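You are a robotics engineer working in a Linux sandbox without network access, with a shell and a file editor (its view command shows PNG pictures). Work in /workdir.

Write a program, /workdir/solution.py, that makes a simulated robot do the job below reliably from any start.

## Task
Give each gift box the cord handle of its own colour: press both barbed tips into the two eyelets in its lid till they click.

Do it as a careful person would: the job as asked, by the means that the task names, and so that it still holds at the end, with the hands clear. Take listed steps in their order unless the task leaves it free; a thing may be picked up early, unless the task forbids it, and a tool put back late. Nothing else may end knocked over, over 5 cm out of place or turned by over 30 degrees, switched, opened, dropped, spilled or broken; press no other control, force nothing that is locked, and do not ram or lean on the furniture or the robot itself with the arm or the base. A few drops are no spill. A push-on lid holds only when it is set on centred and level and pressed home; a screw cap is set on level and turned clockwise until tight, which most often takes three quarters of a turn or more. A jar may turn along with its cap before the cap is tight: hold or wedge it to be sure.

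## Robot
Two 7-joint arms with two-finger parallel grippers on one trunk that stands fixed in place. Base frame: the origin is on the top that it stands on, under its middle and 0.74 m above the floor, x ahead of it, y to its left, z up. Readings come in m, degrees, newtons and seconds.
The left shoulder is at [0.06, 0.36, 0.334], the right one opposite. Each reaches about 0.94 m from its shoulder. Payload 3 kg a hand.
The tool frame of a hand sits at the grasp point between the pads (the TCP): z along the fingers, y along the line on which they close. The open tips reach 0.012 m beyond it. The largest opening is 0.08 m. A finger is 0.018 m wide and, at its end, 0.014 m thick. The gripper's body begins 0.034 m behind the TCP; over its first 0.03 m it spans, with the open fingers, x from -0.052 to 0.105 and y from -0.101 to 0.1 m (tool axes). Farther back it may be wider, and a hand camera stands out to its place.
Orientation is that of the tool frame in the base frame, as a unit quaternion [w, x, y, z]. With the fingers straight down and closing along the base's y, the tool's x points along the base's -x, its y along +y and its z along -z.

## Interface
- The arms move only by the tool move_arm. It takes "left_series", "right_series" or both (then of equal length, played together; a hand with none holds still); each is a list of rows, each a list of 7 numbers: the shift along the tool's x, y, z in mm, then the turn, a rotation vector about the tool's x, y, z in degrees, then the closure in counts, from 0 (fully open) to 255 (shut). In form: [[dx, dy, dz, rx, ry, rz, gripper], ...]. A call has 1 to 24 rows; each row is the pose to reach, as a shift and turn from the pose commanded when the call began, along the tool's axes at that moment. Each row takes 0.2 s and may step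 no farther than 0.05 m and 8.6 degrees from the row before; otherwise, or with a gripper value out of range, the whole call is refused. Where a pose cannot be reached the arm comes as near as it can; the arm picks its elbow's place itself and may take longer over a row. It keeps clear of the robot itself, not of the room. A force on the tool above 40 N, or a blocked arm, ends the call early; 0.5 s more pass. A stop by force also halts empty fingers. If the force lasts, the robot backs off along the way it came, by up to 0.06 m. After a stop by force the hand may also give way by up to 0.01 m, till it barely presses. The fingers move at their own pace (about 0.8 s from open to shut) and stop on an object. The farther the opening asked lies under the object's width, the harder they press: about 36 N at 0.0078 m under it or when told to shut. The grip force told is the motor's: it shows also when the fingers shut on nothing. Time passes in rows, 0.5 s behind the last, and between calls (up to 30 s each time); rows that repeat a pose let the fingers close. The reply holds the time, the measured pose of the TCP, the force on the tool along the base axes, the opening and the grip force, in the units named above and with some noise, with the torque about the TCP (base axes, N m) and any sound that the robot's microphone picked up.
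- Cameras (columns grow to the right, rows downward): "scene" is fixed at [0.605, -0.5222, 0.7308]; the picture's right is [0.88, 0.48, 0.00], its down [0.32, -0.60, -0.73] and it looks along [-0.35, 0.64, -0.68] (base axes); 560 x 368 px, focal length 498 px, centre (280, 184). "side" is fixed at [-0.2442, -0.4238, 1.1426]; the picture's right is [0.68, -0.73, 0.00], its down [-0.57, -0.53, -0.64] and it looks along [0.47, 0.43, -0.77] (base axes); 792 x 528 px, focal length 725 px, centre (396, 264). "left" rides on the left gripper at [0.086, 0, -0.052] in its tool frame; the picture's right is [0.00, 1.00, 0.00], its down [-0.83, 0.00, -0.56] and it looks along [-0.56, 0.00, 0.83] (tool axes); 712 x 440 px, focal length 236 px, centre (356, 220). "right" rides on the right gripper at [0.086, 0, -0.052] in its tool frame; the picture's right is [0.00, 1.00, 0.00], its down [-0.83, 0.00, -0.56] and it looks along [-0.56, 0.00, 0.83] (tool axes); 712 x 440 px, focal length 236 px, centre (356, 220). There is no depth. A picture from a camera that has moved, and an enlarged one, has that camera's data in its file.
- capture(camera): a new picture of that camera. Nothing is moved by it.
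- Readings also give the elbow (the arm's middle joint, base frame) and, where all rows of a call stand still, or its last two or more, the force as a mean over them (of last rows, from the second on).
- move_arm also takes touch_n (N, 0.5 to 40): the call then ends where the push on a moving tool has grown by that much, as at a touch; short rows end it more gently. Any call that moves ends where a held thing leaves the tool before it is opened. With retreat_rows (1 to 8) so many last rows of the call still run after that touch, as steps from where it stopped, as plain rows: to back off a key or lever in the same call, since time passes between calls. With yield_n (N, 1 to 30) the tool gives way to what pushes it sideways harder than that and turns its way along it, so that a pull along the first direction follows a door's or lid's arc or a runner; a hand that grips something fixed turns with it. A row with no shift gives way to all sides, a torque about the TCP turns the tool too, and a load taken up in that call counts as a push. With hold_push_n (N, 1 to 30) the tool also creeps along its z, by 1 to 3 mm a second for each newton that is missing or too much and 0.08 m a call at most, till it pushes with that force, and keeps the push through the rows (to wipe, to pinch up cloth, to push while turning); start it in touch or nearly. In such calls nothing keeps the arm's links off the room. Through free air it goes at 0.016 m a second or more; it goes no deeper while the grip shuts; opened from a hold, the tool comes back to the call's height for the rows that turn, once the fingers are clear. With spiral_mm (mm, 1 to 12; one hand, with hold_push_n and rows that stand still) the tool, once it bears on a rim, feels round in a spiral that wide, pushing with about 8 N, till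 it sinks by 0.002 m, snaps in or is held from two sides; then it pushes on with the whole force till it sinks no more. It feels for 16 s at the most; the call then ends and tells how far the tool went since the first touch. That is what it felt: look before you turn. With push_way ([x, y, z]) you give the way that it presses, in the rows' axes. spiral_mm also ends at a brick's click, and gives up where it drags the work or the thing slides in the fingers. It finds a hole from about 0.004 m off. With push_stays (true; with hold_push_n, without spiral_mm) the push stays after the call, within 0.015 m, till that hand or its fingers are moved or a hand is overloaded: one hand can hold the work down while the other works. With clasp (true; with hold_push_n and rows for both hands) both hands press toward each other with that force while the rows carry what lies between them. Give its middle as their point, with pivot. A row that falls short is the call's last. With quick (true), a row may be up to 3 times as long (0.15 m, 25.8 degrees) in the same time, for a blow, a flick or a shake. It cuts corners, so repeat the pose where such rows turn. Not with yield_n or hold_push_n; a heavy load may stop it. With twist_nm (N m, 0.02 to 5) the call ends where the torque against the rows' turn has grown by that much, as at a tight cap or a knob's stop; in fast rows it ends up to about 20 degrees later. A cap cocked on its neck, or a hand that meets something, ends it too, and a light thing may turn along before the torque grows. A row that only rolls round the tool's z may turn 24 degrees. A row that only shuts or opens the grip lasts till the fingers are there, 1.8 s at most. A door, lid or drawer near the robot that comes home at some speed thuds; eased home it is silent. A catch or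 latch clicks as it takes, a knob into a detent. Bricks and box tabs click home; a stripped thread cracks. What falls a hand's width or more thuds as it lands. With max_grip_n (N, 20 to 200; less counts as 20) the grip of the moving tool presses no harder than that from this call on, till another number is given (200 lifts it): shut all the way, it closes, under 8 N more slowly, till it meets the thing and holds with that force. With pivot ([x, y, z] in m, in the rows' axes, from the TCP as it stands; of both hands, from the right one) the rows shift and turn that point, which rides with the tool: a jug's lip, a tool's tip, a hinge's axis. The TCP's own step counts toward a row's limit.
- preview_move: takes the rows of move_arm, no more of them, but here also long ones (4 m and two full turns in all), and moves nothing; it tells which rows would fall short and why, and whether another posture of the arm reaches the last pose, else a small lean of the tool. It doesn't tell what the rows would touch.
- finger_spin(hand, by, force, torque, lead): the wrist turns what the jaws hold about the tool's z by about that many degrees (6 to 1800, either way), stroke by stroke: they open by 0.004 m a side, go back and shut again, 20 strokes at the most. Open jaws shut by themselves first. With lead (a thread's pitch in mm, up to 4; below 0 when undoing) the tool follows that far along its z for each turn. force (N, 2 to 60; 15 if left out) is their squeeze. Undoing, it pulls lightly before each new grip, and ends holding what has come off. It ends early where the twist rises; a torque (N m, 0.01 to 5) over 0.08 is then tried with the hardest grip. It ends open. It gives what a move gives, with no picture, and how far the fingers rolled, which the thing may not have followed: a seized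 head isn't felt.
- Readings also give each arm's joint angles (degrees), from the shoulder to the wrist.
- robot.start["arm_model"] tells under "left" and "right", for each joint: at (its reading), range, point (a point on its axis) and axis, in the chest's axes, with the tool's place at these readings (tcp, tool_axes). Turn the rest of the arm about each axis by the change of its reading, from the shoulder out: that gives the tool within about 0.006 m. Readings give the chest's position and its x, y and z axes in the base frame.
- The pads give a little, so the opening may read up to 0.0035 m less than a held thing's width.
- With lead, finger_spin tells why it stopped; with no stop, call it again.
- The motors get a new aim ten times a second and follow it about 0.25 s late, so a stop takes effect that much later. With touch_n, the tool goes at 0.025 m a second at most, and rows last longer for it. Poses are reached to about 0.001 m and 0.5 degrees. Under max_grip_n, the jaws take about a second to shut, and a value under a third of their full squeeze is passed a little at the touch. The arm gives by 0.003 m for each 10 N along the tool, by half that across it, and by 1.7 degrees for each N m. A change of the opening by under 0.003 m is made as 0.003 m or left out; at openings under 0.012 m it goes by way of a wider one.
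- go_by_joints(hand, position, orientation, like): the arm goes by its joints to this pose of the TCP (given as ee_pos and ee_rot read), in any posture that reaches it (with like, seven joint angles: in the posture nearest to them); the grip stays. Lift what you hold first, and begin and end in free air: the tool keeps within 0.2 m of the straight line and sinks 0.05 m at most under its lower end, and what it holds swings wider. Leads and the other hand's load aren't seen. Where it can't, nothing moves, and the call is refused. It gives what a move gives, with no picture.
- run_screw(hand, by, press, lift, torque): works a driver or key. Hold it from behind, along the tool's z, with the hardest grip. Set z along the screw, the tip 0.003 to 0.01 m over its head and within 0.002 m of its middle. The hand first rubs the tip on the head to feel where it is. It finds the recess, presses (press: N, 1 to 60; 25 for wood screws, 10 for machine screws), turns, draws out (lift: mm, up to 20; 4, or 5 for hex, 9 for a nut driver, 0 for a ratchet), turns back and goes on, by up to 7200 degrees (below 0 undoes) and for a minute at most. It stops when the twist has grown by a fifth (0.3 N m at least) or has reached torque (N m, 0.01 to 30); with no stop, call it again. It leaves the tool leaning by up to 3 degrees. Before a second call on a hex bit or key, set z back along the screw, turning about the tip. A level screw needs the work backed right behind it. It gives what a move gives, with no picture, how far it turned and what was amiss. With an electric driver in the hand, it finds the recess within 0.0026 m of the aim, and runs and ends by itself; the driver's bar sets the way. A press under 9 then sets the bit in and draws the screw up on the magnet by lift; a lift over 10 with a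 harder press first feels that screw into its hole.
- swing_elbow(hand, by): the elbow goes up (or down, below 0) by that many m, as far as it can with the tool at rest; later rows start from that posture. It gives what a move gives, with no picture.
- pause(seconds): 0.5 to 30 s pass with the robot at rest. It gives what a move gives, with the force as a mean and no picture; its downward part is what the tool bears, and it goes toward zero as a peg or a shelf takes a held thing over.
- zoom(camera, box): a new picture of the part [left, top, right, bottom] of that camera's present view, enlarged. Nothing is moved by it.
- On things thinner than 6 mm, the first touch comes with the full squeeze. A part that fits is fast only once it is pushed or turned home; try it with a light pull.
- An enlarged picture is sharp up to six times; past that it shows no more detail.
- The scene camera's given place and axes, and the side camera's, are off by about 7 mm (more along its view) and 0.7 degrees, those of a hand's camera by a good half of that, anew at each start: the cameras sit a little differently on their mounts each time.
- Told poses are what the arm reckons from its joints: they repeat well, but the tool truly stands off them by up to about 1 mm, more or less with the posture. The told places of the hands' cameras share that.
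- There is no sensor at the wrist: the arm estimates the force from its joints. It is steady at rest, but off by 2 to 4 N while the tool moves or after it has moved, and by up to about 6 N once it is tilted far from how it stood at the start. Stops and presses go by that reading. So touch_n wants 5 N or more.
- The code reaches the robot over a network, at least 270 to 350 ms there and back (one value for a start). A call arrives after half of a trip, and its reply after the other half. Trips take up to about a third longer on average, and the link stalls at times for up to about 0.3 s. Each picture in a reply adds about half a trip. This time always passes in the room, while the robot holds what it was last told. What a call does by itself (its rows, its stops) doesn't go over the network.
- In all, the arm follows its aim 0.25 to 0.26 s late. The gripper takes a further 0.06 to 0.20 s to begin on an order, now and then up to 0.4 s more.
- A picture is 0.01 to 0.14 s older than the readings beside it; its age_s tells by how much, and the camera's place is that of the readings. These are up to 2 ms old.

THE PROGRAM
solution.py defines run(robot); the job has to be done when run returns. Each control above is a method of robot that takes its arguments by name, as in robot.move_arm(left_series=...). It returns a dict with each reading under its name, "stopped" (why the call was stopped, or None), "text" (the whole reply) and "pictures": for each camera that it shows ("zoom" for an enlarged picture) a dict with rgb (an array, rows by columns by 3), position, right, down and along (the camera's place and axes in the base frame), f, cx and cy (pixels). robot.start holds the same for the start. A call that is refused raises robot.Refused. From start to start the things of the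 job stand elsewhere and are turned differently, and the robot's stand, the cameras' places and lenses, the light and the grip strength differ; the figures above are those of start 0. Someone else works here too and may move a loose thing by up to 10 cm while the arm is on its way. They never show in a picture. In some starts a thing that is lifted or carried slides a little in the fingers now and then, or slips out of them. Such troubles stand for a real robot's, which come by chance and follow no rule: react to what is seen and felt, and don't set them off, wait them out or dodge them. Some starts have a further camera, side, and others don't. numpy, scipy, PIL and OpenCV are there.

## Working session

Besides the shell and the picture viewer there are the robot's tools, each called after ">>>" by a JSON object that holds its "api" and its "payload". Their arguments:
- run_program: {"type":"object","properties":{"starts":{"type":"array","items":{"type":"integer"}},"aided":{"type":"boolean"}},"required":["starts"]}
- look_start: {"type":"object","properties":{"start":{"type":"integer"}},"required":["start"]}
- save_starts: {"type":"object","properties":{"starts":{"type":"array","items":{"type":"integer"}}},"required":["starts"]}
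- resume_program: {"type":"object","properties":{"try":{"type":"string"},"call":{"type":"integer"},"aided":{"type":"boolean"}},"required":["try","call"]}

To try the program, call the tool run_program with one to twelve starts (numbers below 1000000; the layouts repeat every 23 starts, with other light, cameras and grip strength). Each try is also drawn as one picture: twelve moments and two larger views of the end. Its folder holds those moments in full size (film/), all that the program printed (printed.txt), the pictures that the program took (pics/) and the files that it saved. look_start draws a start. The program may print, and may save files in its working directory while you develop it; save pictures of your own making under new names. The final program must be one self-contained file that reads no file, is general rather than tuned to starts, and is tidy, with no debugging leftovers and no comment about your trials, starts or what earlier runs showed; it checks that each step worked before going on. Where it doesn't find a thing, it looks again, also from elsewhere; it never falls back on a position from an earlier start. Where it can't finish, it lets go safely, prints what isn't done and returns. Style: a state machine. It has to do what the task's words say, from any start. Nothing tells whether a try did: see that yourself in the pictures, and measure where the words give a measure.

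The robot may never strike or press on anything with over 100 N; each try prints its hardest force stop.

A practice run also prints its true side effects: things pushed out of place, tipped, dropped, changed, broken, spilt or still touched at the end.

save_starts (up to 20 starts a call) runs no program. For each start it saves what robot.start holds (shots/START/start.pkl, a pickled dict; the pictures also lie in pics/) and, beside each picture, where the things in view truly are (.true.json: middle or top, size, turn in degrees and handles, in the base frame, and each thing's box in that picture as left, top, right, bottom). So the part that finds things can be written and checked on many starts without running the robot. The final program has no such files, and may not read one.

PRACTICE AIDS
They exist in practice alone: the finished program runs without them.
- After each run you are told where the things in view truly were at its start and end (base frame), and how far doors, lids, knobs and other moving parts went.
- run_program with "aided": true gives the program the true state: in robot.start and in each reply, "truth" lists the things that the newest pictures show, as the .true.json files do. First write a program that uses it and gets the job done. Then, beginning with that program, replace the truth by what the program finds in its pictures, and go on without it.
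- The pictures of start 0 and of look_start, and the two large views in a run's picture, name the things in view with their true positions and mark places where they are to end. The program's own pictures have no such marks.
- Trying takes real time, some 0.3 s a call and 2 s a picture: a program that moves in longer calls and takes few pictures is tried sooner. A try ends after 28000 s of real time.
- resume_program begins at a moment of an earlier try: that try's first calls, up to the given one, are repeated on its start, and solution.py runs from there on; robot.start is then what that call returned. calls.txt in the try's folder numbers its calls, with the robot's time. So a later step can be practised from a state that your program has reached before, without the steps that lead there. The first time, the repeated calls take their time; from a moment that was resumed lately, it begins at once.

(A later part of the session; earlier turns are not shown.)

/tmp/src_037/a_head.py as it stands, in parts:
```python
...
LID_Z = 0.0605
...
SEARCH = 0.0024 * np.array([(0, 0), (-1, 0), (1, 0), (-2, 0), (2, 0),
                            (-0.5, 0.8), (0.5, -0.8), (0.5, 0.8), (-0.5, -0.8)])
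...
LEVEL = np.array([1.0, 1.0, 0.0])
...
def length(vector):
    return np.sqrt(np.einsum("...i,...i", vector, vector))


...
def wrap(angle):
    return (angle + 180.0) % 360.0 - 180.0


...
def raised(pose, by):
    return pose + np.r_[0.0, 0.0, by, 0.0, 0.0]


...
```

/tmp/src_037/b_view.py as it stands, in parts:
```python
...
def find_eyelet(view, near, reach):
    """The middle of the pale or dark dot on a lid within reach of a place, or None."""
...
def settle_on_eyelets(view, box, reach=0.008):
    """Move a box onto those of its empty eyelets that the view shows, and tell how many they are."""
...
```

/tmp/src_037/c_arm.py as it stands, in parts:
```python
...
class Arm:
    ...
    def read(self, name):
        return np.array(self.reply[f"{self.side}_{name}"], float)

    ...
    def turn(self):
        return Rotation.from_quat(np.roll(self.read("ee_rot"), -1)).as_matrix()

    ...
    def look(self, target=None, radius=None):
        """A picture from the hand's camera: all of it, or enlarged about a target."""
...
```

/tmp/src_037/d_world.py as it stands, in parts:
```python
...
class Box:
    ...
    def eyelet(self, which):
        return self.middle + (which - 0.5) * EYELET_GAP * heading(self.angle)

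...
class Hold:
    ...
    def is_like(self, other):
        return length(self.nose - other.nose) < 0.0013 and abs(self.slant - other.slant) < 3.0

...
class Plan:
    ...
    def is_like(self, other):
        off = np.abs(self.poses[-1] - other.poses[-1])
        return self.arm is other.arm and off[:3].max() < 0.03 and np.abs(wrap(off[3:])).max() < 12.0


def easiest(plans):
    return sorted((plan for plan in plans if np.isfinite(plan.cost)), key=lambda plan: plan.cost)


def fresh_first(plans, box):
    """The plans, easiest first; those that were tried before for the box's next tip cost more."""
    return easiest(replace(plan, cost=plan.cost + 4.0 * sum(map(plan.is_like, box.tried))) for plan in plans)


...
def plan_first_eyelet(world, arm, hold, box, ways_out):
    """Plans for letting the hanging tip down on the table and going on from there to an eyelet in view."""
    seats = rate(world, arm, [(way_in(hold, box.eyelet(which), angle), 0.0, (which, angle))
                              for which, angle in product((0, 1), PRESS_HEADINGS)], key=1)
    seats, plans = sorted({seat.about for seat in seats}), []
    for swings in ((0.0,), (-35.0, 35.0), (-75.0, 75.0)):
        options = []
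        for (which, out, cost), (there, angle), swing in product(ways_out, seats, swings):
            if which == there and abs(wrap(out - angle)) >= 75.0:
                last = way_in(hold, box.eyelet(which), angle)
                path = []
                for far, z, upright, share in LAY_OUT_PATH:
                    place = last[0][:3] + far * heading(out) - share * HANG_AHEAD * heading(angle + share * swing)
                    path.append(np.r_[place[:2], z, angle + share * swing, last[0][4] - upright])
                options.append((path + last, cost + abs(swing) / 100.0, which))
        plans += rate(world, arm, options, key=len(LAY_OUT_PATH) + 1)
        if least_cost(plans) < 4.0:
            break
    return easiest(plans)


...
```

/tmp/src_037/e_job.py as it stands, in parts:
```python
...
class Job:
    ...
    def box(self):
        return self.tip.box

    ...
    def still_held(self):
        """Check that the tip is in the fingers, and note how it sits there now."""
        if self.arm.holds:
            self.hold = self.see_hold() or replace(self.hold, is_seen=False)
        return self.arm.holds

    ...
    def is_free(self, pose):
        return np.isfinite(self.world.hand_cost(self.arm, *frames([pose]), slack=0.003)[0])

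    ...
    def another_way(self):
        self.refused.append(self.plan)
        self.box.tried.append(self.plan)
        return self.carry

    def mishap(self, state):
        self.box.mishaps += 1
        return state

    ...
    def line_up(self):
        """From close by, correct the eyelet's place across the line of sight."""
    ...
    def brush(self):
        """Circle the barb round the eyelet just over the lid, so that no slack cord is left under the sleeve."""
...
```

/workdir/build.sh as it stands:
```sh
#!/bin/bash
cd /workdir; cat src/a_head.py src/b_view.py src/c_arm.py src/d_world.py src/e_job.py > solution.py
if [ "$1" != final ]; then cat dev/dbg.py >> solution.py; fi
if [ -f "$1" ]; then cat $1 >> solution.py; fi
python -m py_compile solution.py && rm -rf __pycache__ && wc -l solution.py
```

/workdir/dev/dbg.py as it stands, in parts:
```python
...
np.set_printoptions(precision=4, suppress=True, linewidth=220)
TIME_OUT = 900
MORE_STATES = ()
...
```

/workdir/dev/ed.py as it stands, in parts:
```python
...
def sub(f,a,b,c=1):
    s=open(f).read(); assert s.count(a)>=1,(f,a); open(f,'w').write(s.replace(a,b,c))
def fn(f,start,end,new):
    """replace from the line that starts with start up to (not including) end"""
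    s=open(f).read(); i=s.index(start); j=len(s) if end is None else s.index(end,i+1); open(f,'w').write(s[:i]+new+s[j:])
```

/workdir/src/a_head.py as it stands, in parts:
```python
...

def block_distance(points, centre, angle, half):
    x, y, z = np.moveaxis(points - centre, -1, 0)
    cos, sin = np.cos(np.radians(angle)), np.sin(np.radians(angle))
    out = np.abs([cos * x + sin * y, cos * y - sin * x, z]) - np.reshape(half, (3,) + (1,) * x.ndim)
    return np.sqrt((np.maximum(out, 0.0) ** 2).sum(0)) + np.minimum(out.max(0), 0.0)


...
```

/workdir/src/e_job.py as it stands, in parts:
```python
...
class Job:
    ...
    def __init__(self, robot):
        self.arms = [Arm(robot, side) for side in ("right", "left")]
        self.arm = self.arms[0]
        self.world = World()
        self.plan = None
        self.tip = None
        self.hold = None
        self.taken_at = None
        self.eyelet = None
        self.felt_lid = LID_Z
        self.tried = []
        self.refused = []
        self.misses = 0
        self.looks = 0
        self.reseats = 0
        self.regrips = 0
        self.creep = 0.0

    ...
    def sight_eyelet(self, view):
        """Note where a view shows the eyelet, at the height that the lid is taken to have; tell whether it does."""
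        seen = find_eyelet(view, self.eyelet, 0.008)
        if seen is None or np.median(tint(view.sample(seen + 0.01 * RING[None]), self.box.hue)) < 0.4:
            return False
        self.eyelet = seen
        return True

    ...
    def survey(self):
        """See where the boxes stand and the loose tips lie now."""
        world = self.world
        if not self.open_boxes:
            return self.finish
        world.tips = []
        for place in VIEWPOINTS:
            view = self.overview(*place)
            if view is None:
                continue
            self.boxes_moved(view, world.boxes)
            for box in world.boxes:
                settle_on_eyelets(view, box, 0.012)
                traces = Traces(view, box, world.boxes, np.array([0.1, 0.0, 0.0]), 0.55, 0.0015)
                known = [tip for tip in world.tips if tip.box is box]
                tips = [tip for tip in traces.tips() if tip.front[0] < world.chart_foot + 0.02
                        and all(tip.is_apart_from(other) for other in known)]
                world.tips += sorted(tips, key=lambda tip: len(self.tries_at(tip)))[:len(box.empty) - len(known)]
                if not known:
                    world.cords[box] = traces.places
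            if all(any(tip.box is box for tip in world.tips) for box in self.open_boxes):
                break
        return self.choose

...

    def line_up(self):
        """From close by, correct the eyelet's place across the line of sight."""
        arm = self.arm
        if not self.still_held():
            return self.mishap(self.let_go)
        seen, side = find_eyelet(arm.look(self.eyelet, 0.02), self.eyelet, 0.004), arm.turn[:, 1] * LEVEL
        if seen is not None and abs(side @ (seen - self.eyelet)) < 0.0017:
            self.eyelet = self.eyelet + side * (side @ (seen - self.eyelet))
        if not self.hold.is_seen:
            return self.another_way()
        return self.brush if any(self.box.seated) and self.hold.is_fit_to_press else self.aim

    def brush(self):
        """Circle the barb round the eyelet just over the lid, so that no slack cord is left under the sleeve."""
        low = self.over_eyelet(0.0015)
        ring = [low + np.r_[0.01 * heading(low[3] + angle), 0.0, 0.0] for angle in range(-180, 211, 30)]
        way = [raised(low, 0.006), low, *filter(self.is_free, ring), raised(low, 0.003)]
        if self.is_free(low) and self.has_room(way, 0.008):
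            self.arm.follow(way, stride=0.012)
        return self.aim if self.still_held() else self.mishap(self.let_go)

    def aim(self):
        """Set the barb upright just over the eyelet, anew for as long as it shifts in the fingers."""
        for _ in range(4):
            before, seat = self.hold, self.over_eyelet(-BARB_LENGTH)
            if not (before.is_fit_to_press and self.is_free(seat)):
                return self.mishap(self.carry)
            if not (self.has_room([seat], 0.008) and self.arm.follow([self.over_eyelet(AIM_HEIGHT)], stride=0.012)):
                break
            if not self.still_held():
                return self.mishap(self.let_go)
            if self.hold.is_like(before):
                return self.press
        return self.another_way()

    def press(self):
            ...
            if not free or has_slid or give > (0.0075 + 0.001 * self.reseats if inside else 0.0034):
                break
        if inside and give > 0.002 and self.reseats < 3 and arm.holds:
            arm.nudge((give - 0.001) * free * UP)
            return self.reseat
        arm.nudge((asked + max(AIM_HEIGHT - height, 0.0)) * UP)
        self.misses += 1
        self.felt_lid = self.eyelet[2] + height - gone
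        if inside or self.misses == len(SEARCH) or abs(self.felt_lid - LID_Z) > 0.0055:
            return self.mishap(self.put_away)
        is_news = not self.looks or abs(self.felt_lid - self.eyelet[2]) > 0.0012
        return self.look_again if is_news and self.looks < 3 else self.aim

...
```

```bash
cd /workdir && cat dev/ed.py && python - <<'E'
exec(open('dev/ed.py').read())
sub(A,'''def block_distance(''','''def nearest_points(start, through, other_start, other_through):
    """Where two lines come nearest to each other: a point on the first and one on the second."""
    way, other_way = through - start, other_through - other_start
    far, other_far = np.linalg.lstsq(np.c_[way, -other_way], other_start - start, rcond=None)[0]
    return start + far * way, other_start + other_far * other_way


def block_distance(''')
sub(J,'''        self.felt_lid = LID_Z
''','''        self.seen_from = None
        self.felt_lid = LID_Z
''')
sub(J,'''        self.eyelet = seen
        return True''','''        self.eyelet, self.seen_from = seen, view.origin
        return True''')
sub(J,'''        settle_on_eyelets(view, box, 0.012)
        self.eyelet = box.eyelet(which)''','''        settle_on_eyelets(view, box, 0.018)
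        self.eyelet = box.eyelet(which)''')
fn(J,'    def line_up(self):','    def brush(self):','''    def line_up(self):
        """From close by, correct the eyelet's place across the line of sight.

        Where that line crosses the first one well off the lid's height, the arm misjudges its own pose here.
        """
        arm = self.arm
        if not self.still_held():
            return self.mishap(self.let_go)
        view, side = arm.look(self.eyelet, 0.022), arm.turn[:, 1] * LEVEL
        seen = find_eyelet(view, self.eyelet, 0.022)
        if seen is not None:
            first, second = nearest_points(self.seen_from, self.eyelet, view.origin, seen)
            if length(second - first) < 0.002 and 0.0015 < abs(second[2] - self.eyelet[2]) < 0.007:
                self.eyelet = second
            elif abs(side @ (seen - self.eyelet)) < 0.0017:
                self.eyelet = self.eyelet + side * (side @ (seen - self.eyelet))
        if not self.hold.is_seen:
            return self.another_way()
        return self.brush if self.hold.is_fit_to_press else self.aim

''')
sub(J,'''            if not (before.is_fit_to_press and self.is_free(seat)):''','''            if not (before.is_fit_to_press and self.is_free(raised(seat, LID_Z - self.eyelet[2]))):''')
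sub(J,'''        if inside or self.misses == len(SEARCH) or abs(self.felt_lid - LID_Z) > 0.0055:
            return''','''        if inside or self.misses == len(SEARCH) or abs(self.felt_lid - LID_Z) > 0.007:
            self.box.tried.append(self.plan)
            return''')
sub(D,'''    """The plans, easiest first; those that were tried before for the box's next tip cost more."""
    return easiest(replace(plan, cost=plan.cost + 4.0 * sum(map(plan.is_like, box.tried))) for plan in plans)''',
'''    """The plans, easiest first; what was tried before for the box's next tip costs more, and so does that arm."""
    def repeats(plan):
        return sum(1.0 * (plan.arm is old.arm) + 3.0 * plan.is_like(old) for old in box.tried)

    return easiest(replace(plan, cost=plan.cost + repeats(plan)) for plan in plans)''')
sub(D,'''                options.append((path + last, cost + abs(swing) / 100.0, which))''','''                is_under_tip = abs(wrap(out - angle)) > 155.0
                options.append((path + last, cost + abs(swing) / 100.0 + is_under_tip, which))''')
E
sed -i 's/^TIME_OUT = 900/TIME_OUT = 1500/' dev/dbg.py; ./build.sh; grep -n "def plan_first_eyelet" -A3 src/d_world.py
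```

```text
A,B,C,D,J=['/workdir/src/'+x+'.py' for x in('a_head','b_view','c_arm','d_world','e_job')]
def sub(f,a,b,c=1):
    s=open(f).read(); assert s.count(a)>=1,(f,a); open(f,'w').write(s.replace(a,b,c))
def fn(f,start,end,new):
    """replace from the line that starts with start up to (not including) end"""
    s=open(f).read(); i=s.index(start); j=len(s) if end is None else s.index(end,i+1); open(f,'w').write(s[:i]+new+s[j:])
1924 solution.py
373:def plan_first_eyelet(world, arm, hold, box, ways_out):
374-    """Plans for letting the hanging tip down on the table and going on from there to an eyelet in view."""
375-    seats = rate(world, arm, [(way_in(hold, box.eyelet(which), angle), 0.0, (which, angle))
376-                              for which, angle in product((0, 1), PRESS_HEADINGS)], key=1)
```

```bash
cd /workdir && python - <<'E'
exec(open('dev/ed.py').read())
sub(D,'''    """Plans for letting the hanging tip down on the table and going on from there to an eyelet in view."""''','''    """Plans for letting the hanging tip down on the table and going on from there to an eyelet in view.

    A cord that is laid out straight behind the hand would run back under the held tip.
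    """''')
E
./build.sh
```

```text
1927 solution.py
```

>>> {"api": "run_program", "payload": {"starts": [14,35,36,37,38,39,40,41,42,43,44,45], "aided": true}}

```text
start 14: the program ran to its end; ended at 614 s after 354 calls; force stops 0; side effects: none; picture: runs/039_start14/film.png
truly, at the start (base frame, m): purple cord handle middle [0.215, 0.026, 0.003]; purple cord tip middle [0.291, 0.024, 0.007], turned -115.0 degrees; purple cord tip middle [0.266, -0.031, 0.007], turned -115.0 degrees; pink cord handle middle [0.161, -0.075, 0.003]; pink cord tip middle [0.235, -0.092, 0.007], turned -126.0 degrees; pink cord tip middle [0.2, -0.14, 0.007], turned -126.0 degrees; green cord handle middle [0.174, 0.179, 0.003]; green cord tip middle [0.229, 0.232, 0.007], turned -69.0 degrees; green cord tip middle [0.25, 0.176, 0.007], turned -69.0 degrees; purple cord spool middle [0.585, 0.53, 0.045], turned -90.0 degrees; handle chart middle [0.567, 0.075, 0.113], turned -88.0 degrees; purple gift box middle [0.382, 0.265, 0.03], turned -93.0 degrees; green gift box middle [0.347, -0.12, 0.03], turned -83.0 degrees; pink gift box middle [0.408, 0.079, 0.03], turned -105.0 degrees; green webbing roll middle [0.575, -0.38, 0.013], turned -90.0 degrees
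truly, at the end (base frame, m): purple cord handle middle [0.414, 0.279, 0.063]; purple cord tip middle [0.38, 0.229, 0.066], turned 162.0 degrees; purple cord tip middle [0.384, 0.302, 0.066], turned 72.0 degrees; pink cord handle middle [0.425, 0.08, 0.074]; pink cord tip middle [0.398, 0.044, 0.066], turned 26.0 degrees; pink cord tip middle [0.417, 0.114, 0.066], turned 20.0 degrees; green cord handle middle [0.325, -0.126, 0.071]; green cord tip middle [0.342, -0.084, 0.066], turned 77.0 degrees; green cord tip middle [0.351, -0.156, 0.066], turned -138.0 degrees
614 s ScagClubmPo ScagClubmPkubmPo ScagClubmPo ScagClubmPo ScagClubmPo ScagCLRgClubmPo SF [2, 2, 2]

start 35: the program ran to its end; ended at 581 s after 331 calls; force stops 0; side effects: none; picture: runs/039_start35/film.png
truly, at the start (base frame, m): purple cord handle middle [0.277, -0.117, 0.003]; purple cord tip middle [0.335, -0.112, 0.007], turned -86.0 degrees; purple cord tip middle [0.339, -0.171, 0.007], turned -86.0 degrees; pink cord handle middle [0.158, -0.179, 0.003]; pink cord tip middle [0.221, -0.137, 0.007], turned -80.0 degrees; pink cord tip middle [0.232, -0.196, 0.007], turned -80.0 degrees; green cord handle middle [0.184, 0.073, 0.003]; green cord tip middle [0.241, 0.124, 0.007], turned -72.0 degrees; green cord tip middle [0.26, 0.067, 0.007], turned -72.0 degrees; purple gift box middle [0.446, 0.076, 0.03], turned -81.0 degrees; handle chart middle [0.603, -0.106, 0.113], turned -87.0 degrees; purple cord spool middle [0.635, 0.38, 0.045], turned -90.0 degrees; green gift box middle [0.433, -0.278, 0.03], turned -84.0 degrees; pink gift box middle [0.427, -0.105, 0.03], turned -80.0 degrees; green webbing roll middle [0.625, -0.53, 0.013], turned -90.0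 degrees
truly, at the end (base frame, m): purple cord handle middle [0.479, 0.067, 0.064]; purple cord tip middle [0.452, 0.041, 0.066], turned 153.0 degrees; purple cord tip middle [0.44, 0.111, 0.066], turned 20.0 degrees; pink cord handle middle [0.459, -0.114, 0.064]; pink cord tip middle [0.421, -0.07, 0.066], turned 19.0 degrees; pink cord tip middle [0.433, -0.14, 0.066], turned -96.0 degrees; green cord handle middle [0.441, -0.287, 0.076]; green cord tip middle [0.429, -0.242, 0.066], turned 117.0 degrees; green cord tip middle [0.437, -0.313, 0.066], turned 48.0 degrees
580 s ScagClubmPo ScagClubmPo ScagClubmPo ScagClubmPo ScagClubmPo ScagCLRgClubmPo SF [2, 2, 2]

start 36: the program ran to its end; ended at 614 s after 338 calls; force stops 0; side effects: none; picture: runs/039_start36/film.png
truly, at the start (base frame, m): purple cord handle middle [0.265, 0.043, 0.003]; purple cord tip middle [0.337, 0.083, 0.007], turned -107.0 degrees; purple cord tip middle [0.319, 0.026, 0.007], turned -107.0 degrees; pink cord handle middle [0.258, -0.054, 0.003]; pink cord tip middle [0.328, -0.024, 0.007], turned -91.0 degrees; pink cord tip middle [0.328, -0.084, 0.007], turned -91.0 degrees; green cord handle middle [0.143, 0.092, 0.003]; green cord tip middle [0.199, 0.143, 0.007], turned -71.0 degrees; green cord tip middle [0.218, 0.086, 0.007], turned -71.0 degrees; green gift box middle [0.428, -0.127, 0.03], turned -118.0 degrees; handle chart middle [0.602, 0.053, 0.113], turned -89.0 degrees; pink gift box middle [0.453, 0.033, 0.03], turned -84.0 degrees; purple gift box middle [0.428, 0.214, 0.03], turned -86.0 degrees; green webbing roll middle [0.625, -0.43, 0.013], turned -90.0 degrees; purple cord spool middle [0.635, 0.48, 0.045], turned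 -90.0 degrees
truly, at the end (base frame, m): purple cord handle middle [0.459, 0.216, 0.063]; purple cord tip middle [0.43, 0.178, 0.066], turned -53.0 degrees; purple cord tip middle [0.426, 0.25, 0.066], turned 20.0 degrees; pink cord handle middle [0.469, 0.037, 0.075]; pink cord tip middle [0.449, 0.069, 0.066], turned 126.0 degrees; pink cord tip middle [0.457, -0.002, 0.066], turned 65.0 degrees; green cord handle middle [0.437, -0.136, 0.072]; green cord tip middle [0.412, -0.158, 0.066], turned -147.0 degrees; green cord tip middle [0.444, -0.094, 0.066], turned -19.0 degrees
613 s ScagClubmPo ScagClubmPXPo ScagClubmPo ScagClubmPo ScagClubmPo ScagCLRgClubmPo SF [2, 2, 2]

start 37: the program ran to its end; ended at 638 s after 373 calls; force stops 0; side effects: none; picture: runs/039_start37/film.png
truly, at the start (base frame, m): purple cord handle middle [0.215, 0.026, 0.003]; purple cord tip middle [0.291, 0.024, 0.007], turned -115.0 degrees; purple cord tip middle [0.266, -0.031, 0.007], turned -115.0 degrees; pink cord handle middle [0.161, -0.075, 0.003]; pink cord tip middle [0.235, -0.092, 0.007], turned -126.0 degrees; pink cord tip middle [0.2, -0.14, 0.007], turned -126.0 degrees; green cord handle middle [0.174, 0.179, 0.003]; green cord tip middle [0.229, 0.232, 0.007], turned -69.0 degrees; green cord tip middle [0.25, 0.176, 0.007], turned -69.0 degrees; handle chart middle [0.567, 0.075, 0.113], turned -88.0 degrees; purple gift box middle [0.382, 0.265, 0.03], turned -93.0 degrees; green gift box middle [0.347, -0.12, 0.03], turned -83.0 degrees; purple cord spool middle [0.585, 0.53, 0.045], turned -90.0 degrees; pink gift box middle [0.408, 0.079, 0.03], turned -105.0 degrees; green webbing roll middle [0.575, -0.38, 0.013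], turned -90.0 degrees
truly, at the end (base frame, m): purple cord handle middle [0.415, 0.279, 0.065]; purple cord tip middle [0.384, 0.301, 0.066], turned 164.0 degrees; purple cord tip middle [0.38, 0.229, 0.066], turned 159.0 degrees; pink cord handle middle [0.424, 0.078, 0.075]; pink cord tip middle [0.398, 0.044, 0.066], turned 31.0 degrees; pink cord tip middle [0.417, 0.114, 0.066], turned 0.0 degrees; green cord handle middle [0.339, -0.124, 0.073]; green cord tip middle [0.342, -0.084, 0.066], turned -128.0 degrees; green cord tip middle [0.351, -0.155, 0.066], turned -138.0 degrees
638 s ScagClubmPo ScagCLRgCLRgClubmPo ScagClubmPo ScagClubmPo ScagClubmPo ScagCLRgClubmPXPo SF [2, 2, 2]

start 38: the program ran to its end; ended at 690 s after 361 calls; force stops 0; side effects: none; picture: runs/039_start38/film.png
truly, at the start (base frame, m): purple cord handle middle [0.235, 0.057, 0.003]; purple cord tip middle [0.296, 0.113, 0.007], turned -95.0 degrees; purple cord tip middle [0.29, 0.053, 0.007], turned -95.0 degrees; pink cord handle middle [0.173, -0.1, 0.003]; pink cord tip middle [0.24, -0.063, 0.007], turned -84.0 degrees; pink cord tip middle [0.245, -0.123, 0.007], turned -84.0 degrees; green cord handle middle [0.15, 0.179, 0.003]; green cord tip middle [0.225, 0.184, 0.007], turned -109.0 degrees; green cord tip middle [0.205, 0.128, 0.007], turned -109.0 degrees; handle chart middle [0.602, -0.03, 0.113], turned -91.0 degrees; purple gift box middle [0.439, 0.232, 0.03], turned -100.0 degrees; green gift box middle [0.435, -0.135, 0.03], turned -89.0 degrees; pink gift box middle [0.418, 0.035, 0.03], turned -117.0 degrees; purple cord spool middle [0.635, 0.48, 0.045], turned -90.0 degrees; green webbing roll middle [0.625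, -0.43, 0.013], turned -90.0 degrees
truly, at the end (base frame, m): purple cord handle middle [0.434, 0.243, 0.077]; purple cord tip middle [0.432, 0.197, 0.066], turned 160.0 degrees; purple cord tip middle [0.445, 0.268, 0.066], turned 153.0 degrees; pink cord handle middle [0.419, 0.02, 0.075]; pink cord tip middle [0.434, 0.067, 0.066], turned 117.0 degrees; pink cord tip middle [0.402, 0.003, 0.066], turned 19.0 degrees; green cord handle middle [0.466, -0.13, 0.063]; green cord tip middle [0.436, -0.171, 0.066], turned 173.0 degrees; green cord tip middle [0.434, -0.099, 0.066], turned -18.0 degrees
689 s ScagClubmPo ScagClubmPo ScagCLRgClubmPo ScagClubmPo ScagCLRgClubmPo ScagCLRgClubmPo SF [2, 2, 2]

start 39: the program ran to its end; ended at 594 s after 343 calls; force stops 0; side effects: none; picture: runs/039_start39/film.png
truly, at the start (base frame, m): purple cord handle middle [0.21, 0.098, 0.003]; purple cord tip middle [0.278, 0.131, 0.007], turned -87.0 degrees; purple cord tip middle [0.281, 0.071, 0.007], turned -87.0 degrees; pink cord handle middle [0.231, -0.028, 0.003]; pink cord tip middle [0.291, 0.017, 0.007], turned -77.0 degrees; pink cord tip middle [0.305, -0.041, 0.007], turned -77.0 degrees; green cord handle middle [0.211, 0.185, 0.003]; green cord tip middle [0.253, 0.248, 0.007], turned -58.0 degrees; green cord tip middle [0.286, 0.197, 0.007], turned -58.0 degrees; handle chart middle [0.621, 0.066, 0.113], turned -87.0 degrees; purple cord spool middle [0.635, 0.53, 0.045], turned -90.0 degrees; pink gift box middle [0.45, 0.066, 0.03], turned -93.0 degrees; purple gift box middle [0.417, 0.258, 0.03], turned -74.0 degrees; green gift box middle [0.4, -0.109, 0.03], turned -80.0 degrees
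truly, at the end (base frame, m): purple cord handle middle [0.432, 0.266, 0.076]; purple cord tip middle [0.407, 0.293, 0.066], turned 155.0 degrees; purple cord tip middle [0.427, 0.224, 0.066], turned 51.0 degrees; pink cord handle middle [0.467, 0.058, 0.074]; pink cord tip middle [0.452, 0.103, 0.066], turned 140.0 degrees; pink cord tip middle [0.448, 0.031, 0.066], turned 89.0 degrees; green cord handle middle [0.427, -0.1, 0.07]; green cord tip middle [0.394, -0.073, 0.066], turned 132.0 degrees; green cord tip middle [0.406, -0.144, 0.066], turned -168.0 degrees; pink gift box middle [0.45, 0.067, 0.03], turned -93.0 degrees; green gift box middle [0.4, -0.108, 0.03], turned -80.0 degrees; handle chart middle [0.621, 0.066, 0.113], turned -87.0 degrees
594 s ScagClubmPo ScagClubmPo ScagClubmPo ScagClubmPo ScagClubmPo ScagCLRgClubmPo SF [2, 2, 2]

start 40: the program ran to its end; ended at 695 s after 383 calls; force stops 0; side effects: none; picture: runs/039_start40/film.png
truly, at the start (base frame, m): purple cord handle middle [0.25, -0.017, 0.003]; purple cord tip middle [0.315, 0.022, 0.007], turned -82.0 degrees; purple cord tip middle [0.323, -0.037, 0.007], turned -82.0 degrees; pink cord handle middle [0.125, -0.003, 0.003]; pink cord tip middle [0.2, 0.01, 0.007], turned -103.0 degrees; pink cord tip middle [0.186, -0.048, 0.007], turned -103.0 degrees; green cord handle middle [0.152, 0.22, 0.003]; green cord tip middle [0.222, 0.249, 0.007], turned -91.0 degrees; green cord tip middle [0.221, 0.189, 0.007], turned -91.0 degrees; handle chart middle [0.598, -0.044, 0.113], turned -82.0 degrees; purple gift box middle [0.424, 0.289, 0.03], turned -85.0 degrees; green gift box middle [0.408, -0.078, 0.03], turned -98.0 degrees; pink gift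 box middle [0.4, 0.107, 0.03], turned -83.0 degrees; purple cord spool middle [0.635, 0.53, 0.045], turned -90.0 degrees; green webbing roll middle [0.625, -0.38, 0.013], turned -90.0 degrees
truly, at the end (base frame, m): purple cord handle middle [0.438, 0.296, 0.077]; purple cord tip middle [0.421, 0.325, 0.066], turned 141.0 degrees; purple cord tip middle [0.428, 0.253, 0.066], turned 60.0 degrees; pink cord handle middle [0.431, 0.109, 0.063]; pink cord tip middle [0.405, 0.072, 0.066], turned -151.0 degrees; pink cord tip middle [0.396, 0.143, 0.066], turned 48.0 degrees; green cord handle middle [0.408, -0.083, 0.085]; green cord tip middle [0.413, -0.043, 0.066], turned -148.0 degrees; green cord tip middle [0.403, -0.114, 0.066], turned -167.0 degrees
695 s ScagCLRgClubmPo ScagClubmPo ScagClubmPXPXPo ScagClubmPo ScagCLRgClubmPo ScagCLRgClubmPo SF [2, 2, 2]

start 41: the program ran to its end; ended at 559 s after 315 calls; force stops 0; side effects: none; picture: runs/039_start41/film.png
truly, at the start (base frame, m): purple cord handle middle [0.235, -0.041, 0.003]; purple cord tip middle [0.301, -0.003, 0.007], turned -83.0 degrees; purple cord tip middle [0.308, -0.063, 0.007], turned -83.0 degrees; pink cord handle middle [0.234, -0.118, 0.003]; pink cord tip middle [0.31, -0.121, 0.007], turned -115.0 degrees; pink cord tip middle [0.284, -0.175, 0.007], turned -115.0 degrees; green cord handle middle [0.17, 0.115, 0.003]; green cord tip middle [0.238, 0.149, 0.007], turned -87.0 degrees; green cord tip middle [0.241, 0.089, 0.007], turned -87.0 degrees; handle chart middle [0.594, -0.047, 0.113], turned -95.0 degrees; purple cord spool middle [0.635, 0.48, 0.045], turned -90.0 degrees; purple gift box middle [0.412, 0.172, 0.03], turned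 -104.0 degrees; green gift box middle [0.424, -0.196, 0.03], turned -101.0 degrees; green webbing roll middle [0.625, -0.43, 0.013], turned -90.0 degrees; pink gift box middle [0.397, 0.009, 0.03], turned -84.0 degrees
truly, at the end (base frame, m): purple cord handle middle [0.443, 0.164, 0.063]; purple cord tip middle [0.403, 0.138, 0.066], turned -152.0 degrees; purple cord tip middle [0.421, 0.207, 0.066], turned 26.0 degrees; pink cord handle middle [0.39, 0.02, 0.073]; pink cord tip middle [0.4, -0.027, 0.066], turned -47.0 degrees; pink cord tip middle [0.393, 0.045, 0.066], turned 141.0 degrees; green cord handle middle [0.454, -0.198, 0.062]; green cord tip middle [0.431, -0.16, 0.066], turned 162.0 degrees; green cord tip middle [0.418, -0.231, 0.066], turned 162.0 degrees
559 s ScagClubmPo ScagClubmPo ScagClubmPo ScagClubmPo ScagClubmPo ScagClubmPo SF [2, 2, 2]

start 42: the program ran to its end; ended at 591 s after 334 calls; force stops 0; side effects: none; picture: runs/039_start42/film.png
truly, at the start (base frame, m): purple cord handle middle [0.265, -0.02, 0.003]; purple cord tip middle [0.325, 0.026, 0.006], turned -76.0 degrees; purple cord tip middle [0.34, -0.031, 0.006], turned -74.0 degrees; pink cord handle middle [0.218, -0.076, 0.003]; pink cord tip middle [0.295, -0.081, 0.006], turned -112.0 degrees; pink cord tip middle [0.264, -0.135, 0.006], turned -123.0 degrees; green cord handle middle [0.204, 0.214, 0.003]; green cord tip middle [0.279, 0.225, 0.007], turned -105.0 degrees; green cord tip middle [0.264, 0.167, 0.007], turned -105.0 degrees; purple gift box middle [0.455, 0.215, 0.03], turned -90.0 degrees; green gift box middle [0.453, -0.134, 0.03], turned -82.0 degrees; handle chart middle [0.612, 0.044, 0.113], turned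 -91.0 degrees; pink gift box middle [0.434, 0.047, 0.03], turned -96.0 degrees; purple cord spool middle [0.635, 0.53, 0.045], turned -90.0 degrees; green webbing roll middle [0.625, -0.38, 0.013], turned -90.0 degrees
truly, at the end (base frame, m): purple cord handle middle [0.461, 0.23, 0.075]; purple cord tip middle [0.455, 0.252, 0.066], turned 108.0 degrees; purple cord tip middle [0.455, 0.18, 0.066], turned 54.0 degrees; pink cord handle middle [0.41, 0.042, 0.07]; pink cord tip middle [0.438, 0.083, 0.066], turned 49.0 degrees; pink cord tip middle [0.43, 0.011, 0.066], turned 122.0 degrees; green cord handle middle [0.465, -0.125, 0.076]; green cord tip middle [0.458, -0.169, 0.066], turned -71.0 degrees; green cord tip middle [0.448, -0.098, 0.066], turned 168.0 degrees
591 s ScagClubmPo ScagClubmPo ScagClubmPo ScagClubmPkubmPXPo ScagClubmPo ScagClubmPo SF [2, 2, 2]

start 43: the program ran to its end; ended at 601 s after 357 calls; force stops 0; side effects: none; picture: runs/039_start43/film.png
truly, at the start (base frame, m): purple cord handle middle [0.203, -0.028, 0.003]; purple cord tip middle [0.274, -0.002, 0.007], turned -93.0 degrees; purple cord tip middle [0.27, -0.062, 0.007], turned -93.0 degrees; pink cord handle middle [0.202, -0.117, 0.003]; pink cord tip middle [0.278, -0.117, 0.007], turned -113.0 degrees; pink cord tip middle [0.254, -0.172, 0.007], turned -113.0 degrees; green cord handle middle [0.135, 0.1, 0.003]; green cord tip middle [0.21, 0.091, 0.007], turned -120.0 degrees; green cord tip middle [0.18, 0.039, 0.007], turned -120.0 degrees; handle chart middle [0.568, -0.012, 0.113], turned -93.0 degrees; purple cord spool middle [0.585, 0.38, 0.045], turned -90.0 degrees; purple gift box middle [0.376, 0.093, 0.03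], turned -75.0 degrees; green gift box middle [0.401, -0.259, 0.03], turned -75.0 degrees; green webbing roll middle [0.575, -0.53, 0.013], turned -90.0 degrees; pink gift box middle [0.407, -0.102, 0.03], turned -98.0 degrees
truly, at the end (base frame, m): purple cord handle middle [0.369, 0.093, 0.076]; purple cord tip middle [0.367, 0.128, 0.066], turned 92.0 degrees; purple cord tip middle [0.385, 0.059, 0.066], turned 162.0 degrees; pink cord handle middle [0.418, -0.111, 0.077]; pink cord tip middle [0.402, -0.138, 0.066], turned 29.0 degrees; pink cord tip middle [0.412, -0.066, 0.066], turned -67.0 degrees; green cord handle middle [0.434, -0.261, 0.063]; green cord tip middle [0.411, -0.293, 0.066], turned 123.0 degrees; green cord tip middle [0.392, -0.224, 0.066], turned 54.0 degrees
601 s ScagClubmPo ScagClubmPo ScagClubmPo ScagClubmPo ScagCLRgClubmPo ScagCLRgClubmPo SF [2, 2, 2]

start 44: the program ran to its end; ended at 562 s after 332 calls; force stops 0; side effects: none; picture: runs/039_start44/film.png
truly, at the start (base frame, m): purple cord handle middle [0.242, -0.078, 0.003]; purple cord tip middle [0.317, -0.089, 0.007], turned -122.0 degrees; purple cord tip middle [0.286, -0.14, 0.007], turned -122.0 degrees; pink cord handle middle [0.239, -0.231, 0.003]; pink cord tip middle [0.315, -0.241, 0.007], turned -121.0 degrees; pink cord tip middle [0.284, -0.292, 0.007], turned -121.0 degrees; green cord handle middle [0.238, 0.013, 0.003]; green cord tip middle [0.311, 0.034, 0.007], turned -97.0 degrees; green cord tip middle [0.304, -0.025, 0.007], turned -97.0 degrees; green gift box middle [0.403, -0.24, 0.03], turned -96.0 degrees; handle chart middle [0.632, -0.072, 0.113], turned -90.0 degrees; green webbing roll middle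 [0.625, -0.53, 0.013], turned -90.0 degrees; purple gift box middle [0.467, 0.09, 0.03], turned -73.0 degrees; pink gift box middle [0.409, -0.086, 0.03], turned -72.0 degrees
truly, at the end (base frame, m): purple cord handle middle [0.472, 0.104, 0.075]; purple cord tip middle [0.457, 0.124, 0.066], turned 152.0 degrees; purple cord tip middle [0.477, 0.055, 0.066], turned 50.0 degrees; pink cord handle middle [0.38, -0.066, 0.068]; pink cord tip middle [0.398, -0.052, 0.066], turned 150.0 degrees; pink cord tip middle [0.42, -0.12, 0.066], turned 139.0 degrees; green cord handle middle [0.417, -0.233, 0.076]; green cord tip middle [0.399, -0.275, 0.066], turned -130.0 degrees; green cord tip middle [0.407, -0.204, 0.066], turned -46.0 degrees
562 s ScagClubmPo ScagClubmPo ScagClubmPo ScagClubmPo ScagClubmPo ScagCLRgClubmPo SF [2, 2, 2]

start 45: the program ran to its end; ended at 794 s after 458 calls; force stops 0; side effects: none; picture: runs/039_start45/film.png
truly, at the start (base frame, m): purple cord handle middle [0.206, 0.13, 0.003]; purple cord tip middle [0.281, 0.138, 0.007], turned -107.0 degrees; purple cord tip middle [0.264, 0.081, 0.007], turned -107.0 degrees; pink cord handle middle [0.185, 0.003, 0.003]; pink cord tip middle [0.258, 0.022, 0.007], turned -98.0 degrees; pink cord tip middle [0.25, -0.037, 0.007], turned -98.0 degrees; green cord handle middle [0.167, 0.22, 0.003]; green cord tip middle [0.235, 0.255, 0.007], turned -86.0 degrees; green cord tip middle [0.239, 0.195, 0.007], turned -86.0 degrees; handle chart middle [0.596, 0.135, 0.113], turned -91.0 degrees; pink gift box middle [0.422, 0.102, 0.03], turned -92.0 degrees; purple gift box middle [0.421, 0.302, 0.03], turned -117.0 degrees; green gift box middle [0.413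, -0.098, 0.03], turned -107.0 degrees; purple cord spool middle [0.635, 0.58, 0.045], turned -90.0 degrees
truly, at the end (base frame, m): purple cord handle middle [0.453, 0.292, 0.061]; purple cord tip middle [0.437, 0.333, 0.066], turned -137.0 degrees; purple cord tip middle [0.404, 0.269, 0.066], turned 133.0 degrees; pink cord handle middle [0.454, 0.106, 0.062]; pink cord tip middle [0.421, 0.066, 0.066], turned 151.0 degrees; pink cord tip middle [0.424, 0.138, 0.066], turned -27.0 degrees; green cord handle middle [0.443, -0.103, 0.063]; green cord tip middle [0.423, -0.064, 0.066], turned 154.0 degrees; green cord tip middle [0.403, -0.133, 0.066], turned -168.0 degrees
794 s ScagClubmPXPXPXPAo ScagClubmPo ScagClubmPo ScagClubmPo ScagCLRgClubmPXPXPo ScagCLRgClubmPo ScagCLRgClubmPo SF [2, 2, 2]
```

```bash
cd /workdir && ls && cp -r src /tmp/src_039 && wc -l src/*.py && cat build.sh && ls -d 0* | tail -30
```

```text
build.sh
dev
lg.sh
montage.py
mp.py
pics
runs
shots
solution.py
src
start0
  200 src/a_head.py
  375 src/b_view.py
  201 src/c_arm.py
  526 src/d_world.py
  534 src/e_job.py
 1836 total
#!/bin/bash
cd /workdir; cat src/a_head.py src/b_view.py src/c_arm.py src/d_world.py src/e_job.py > solution.py
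if [ "$1" != final ]; then cat dev/dbg.py >> solution.py; fi
if [ -f "$1" ]; then cat $1 >> solution.py; fi
python -m py_compile solution.py && rm -rf __pycache__ && wc -l solution.pyls: cannot access '0*': No such file or directory
```

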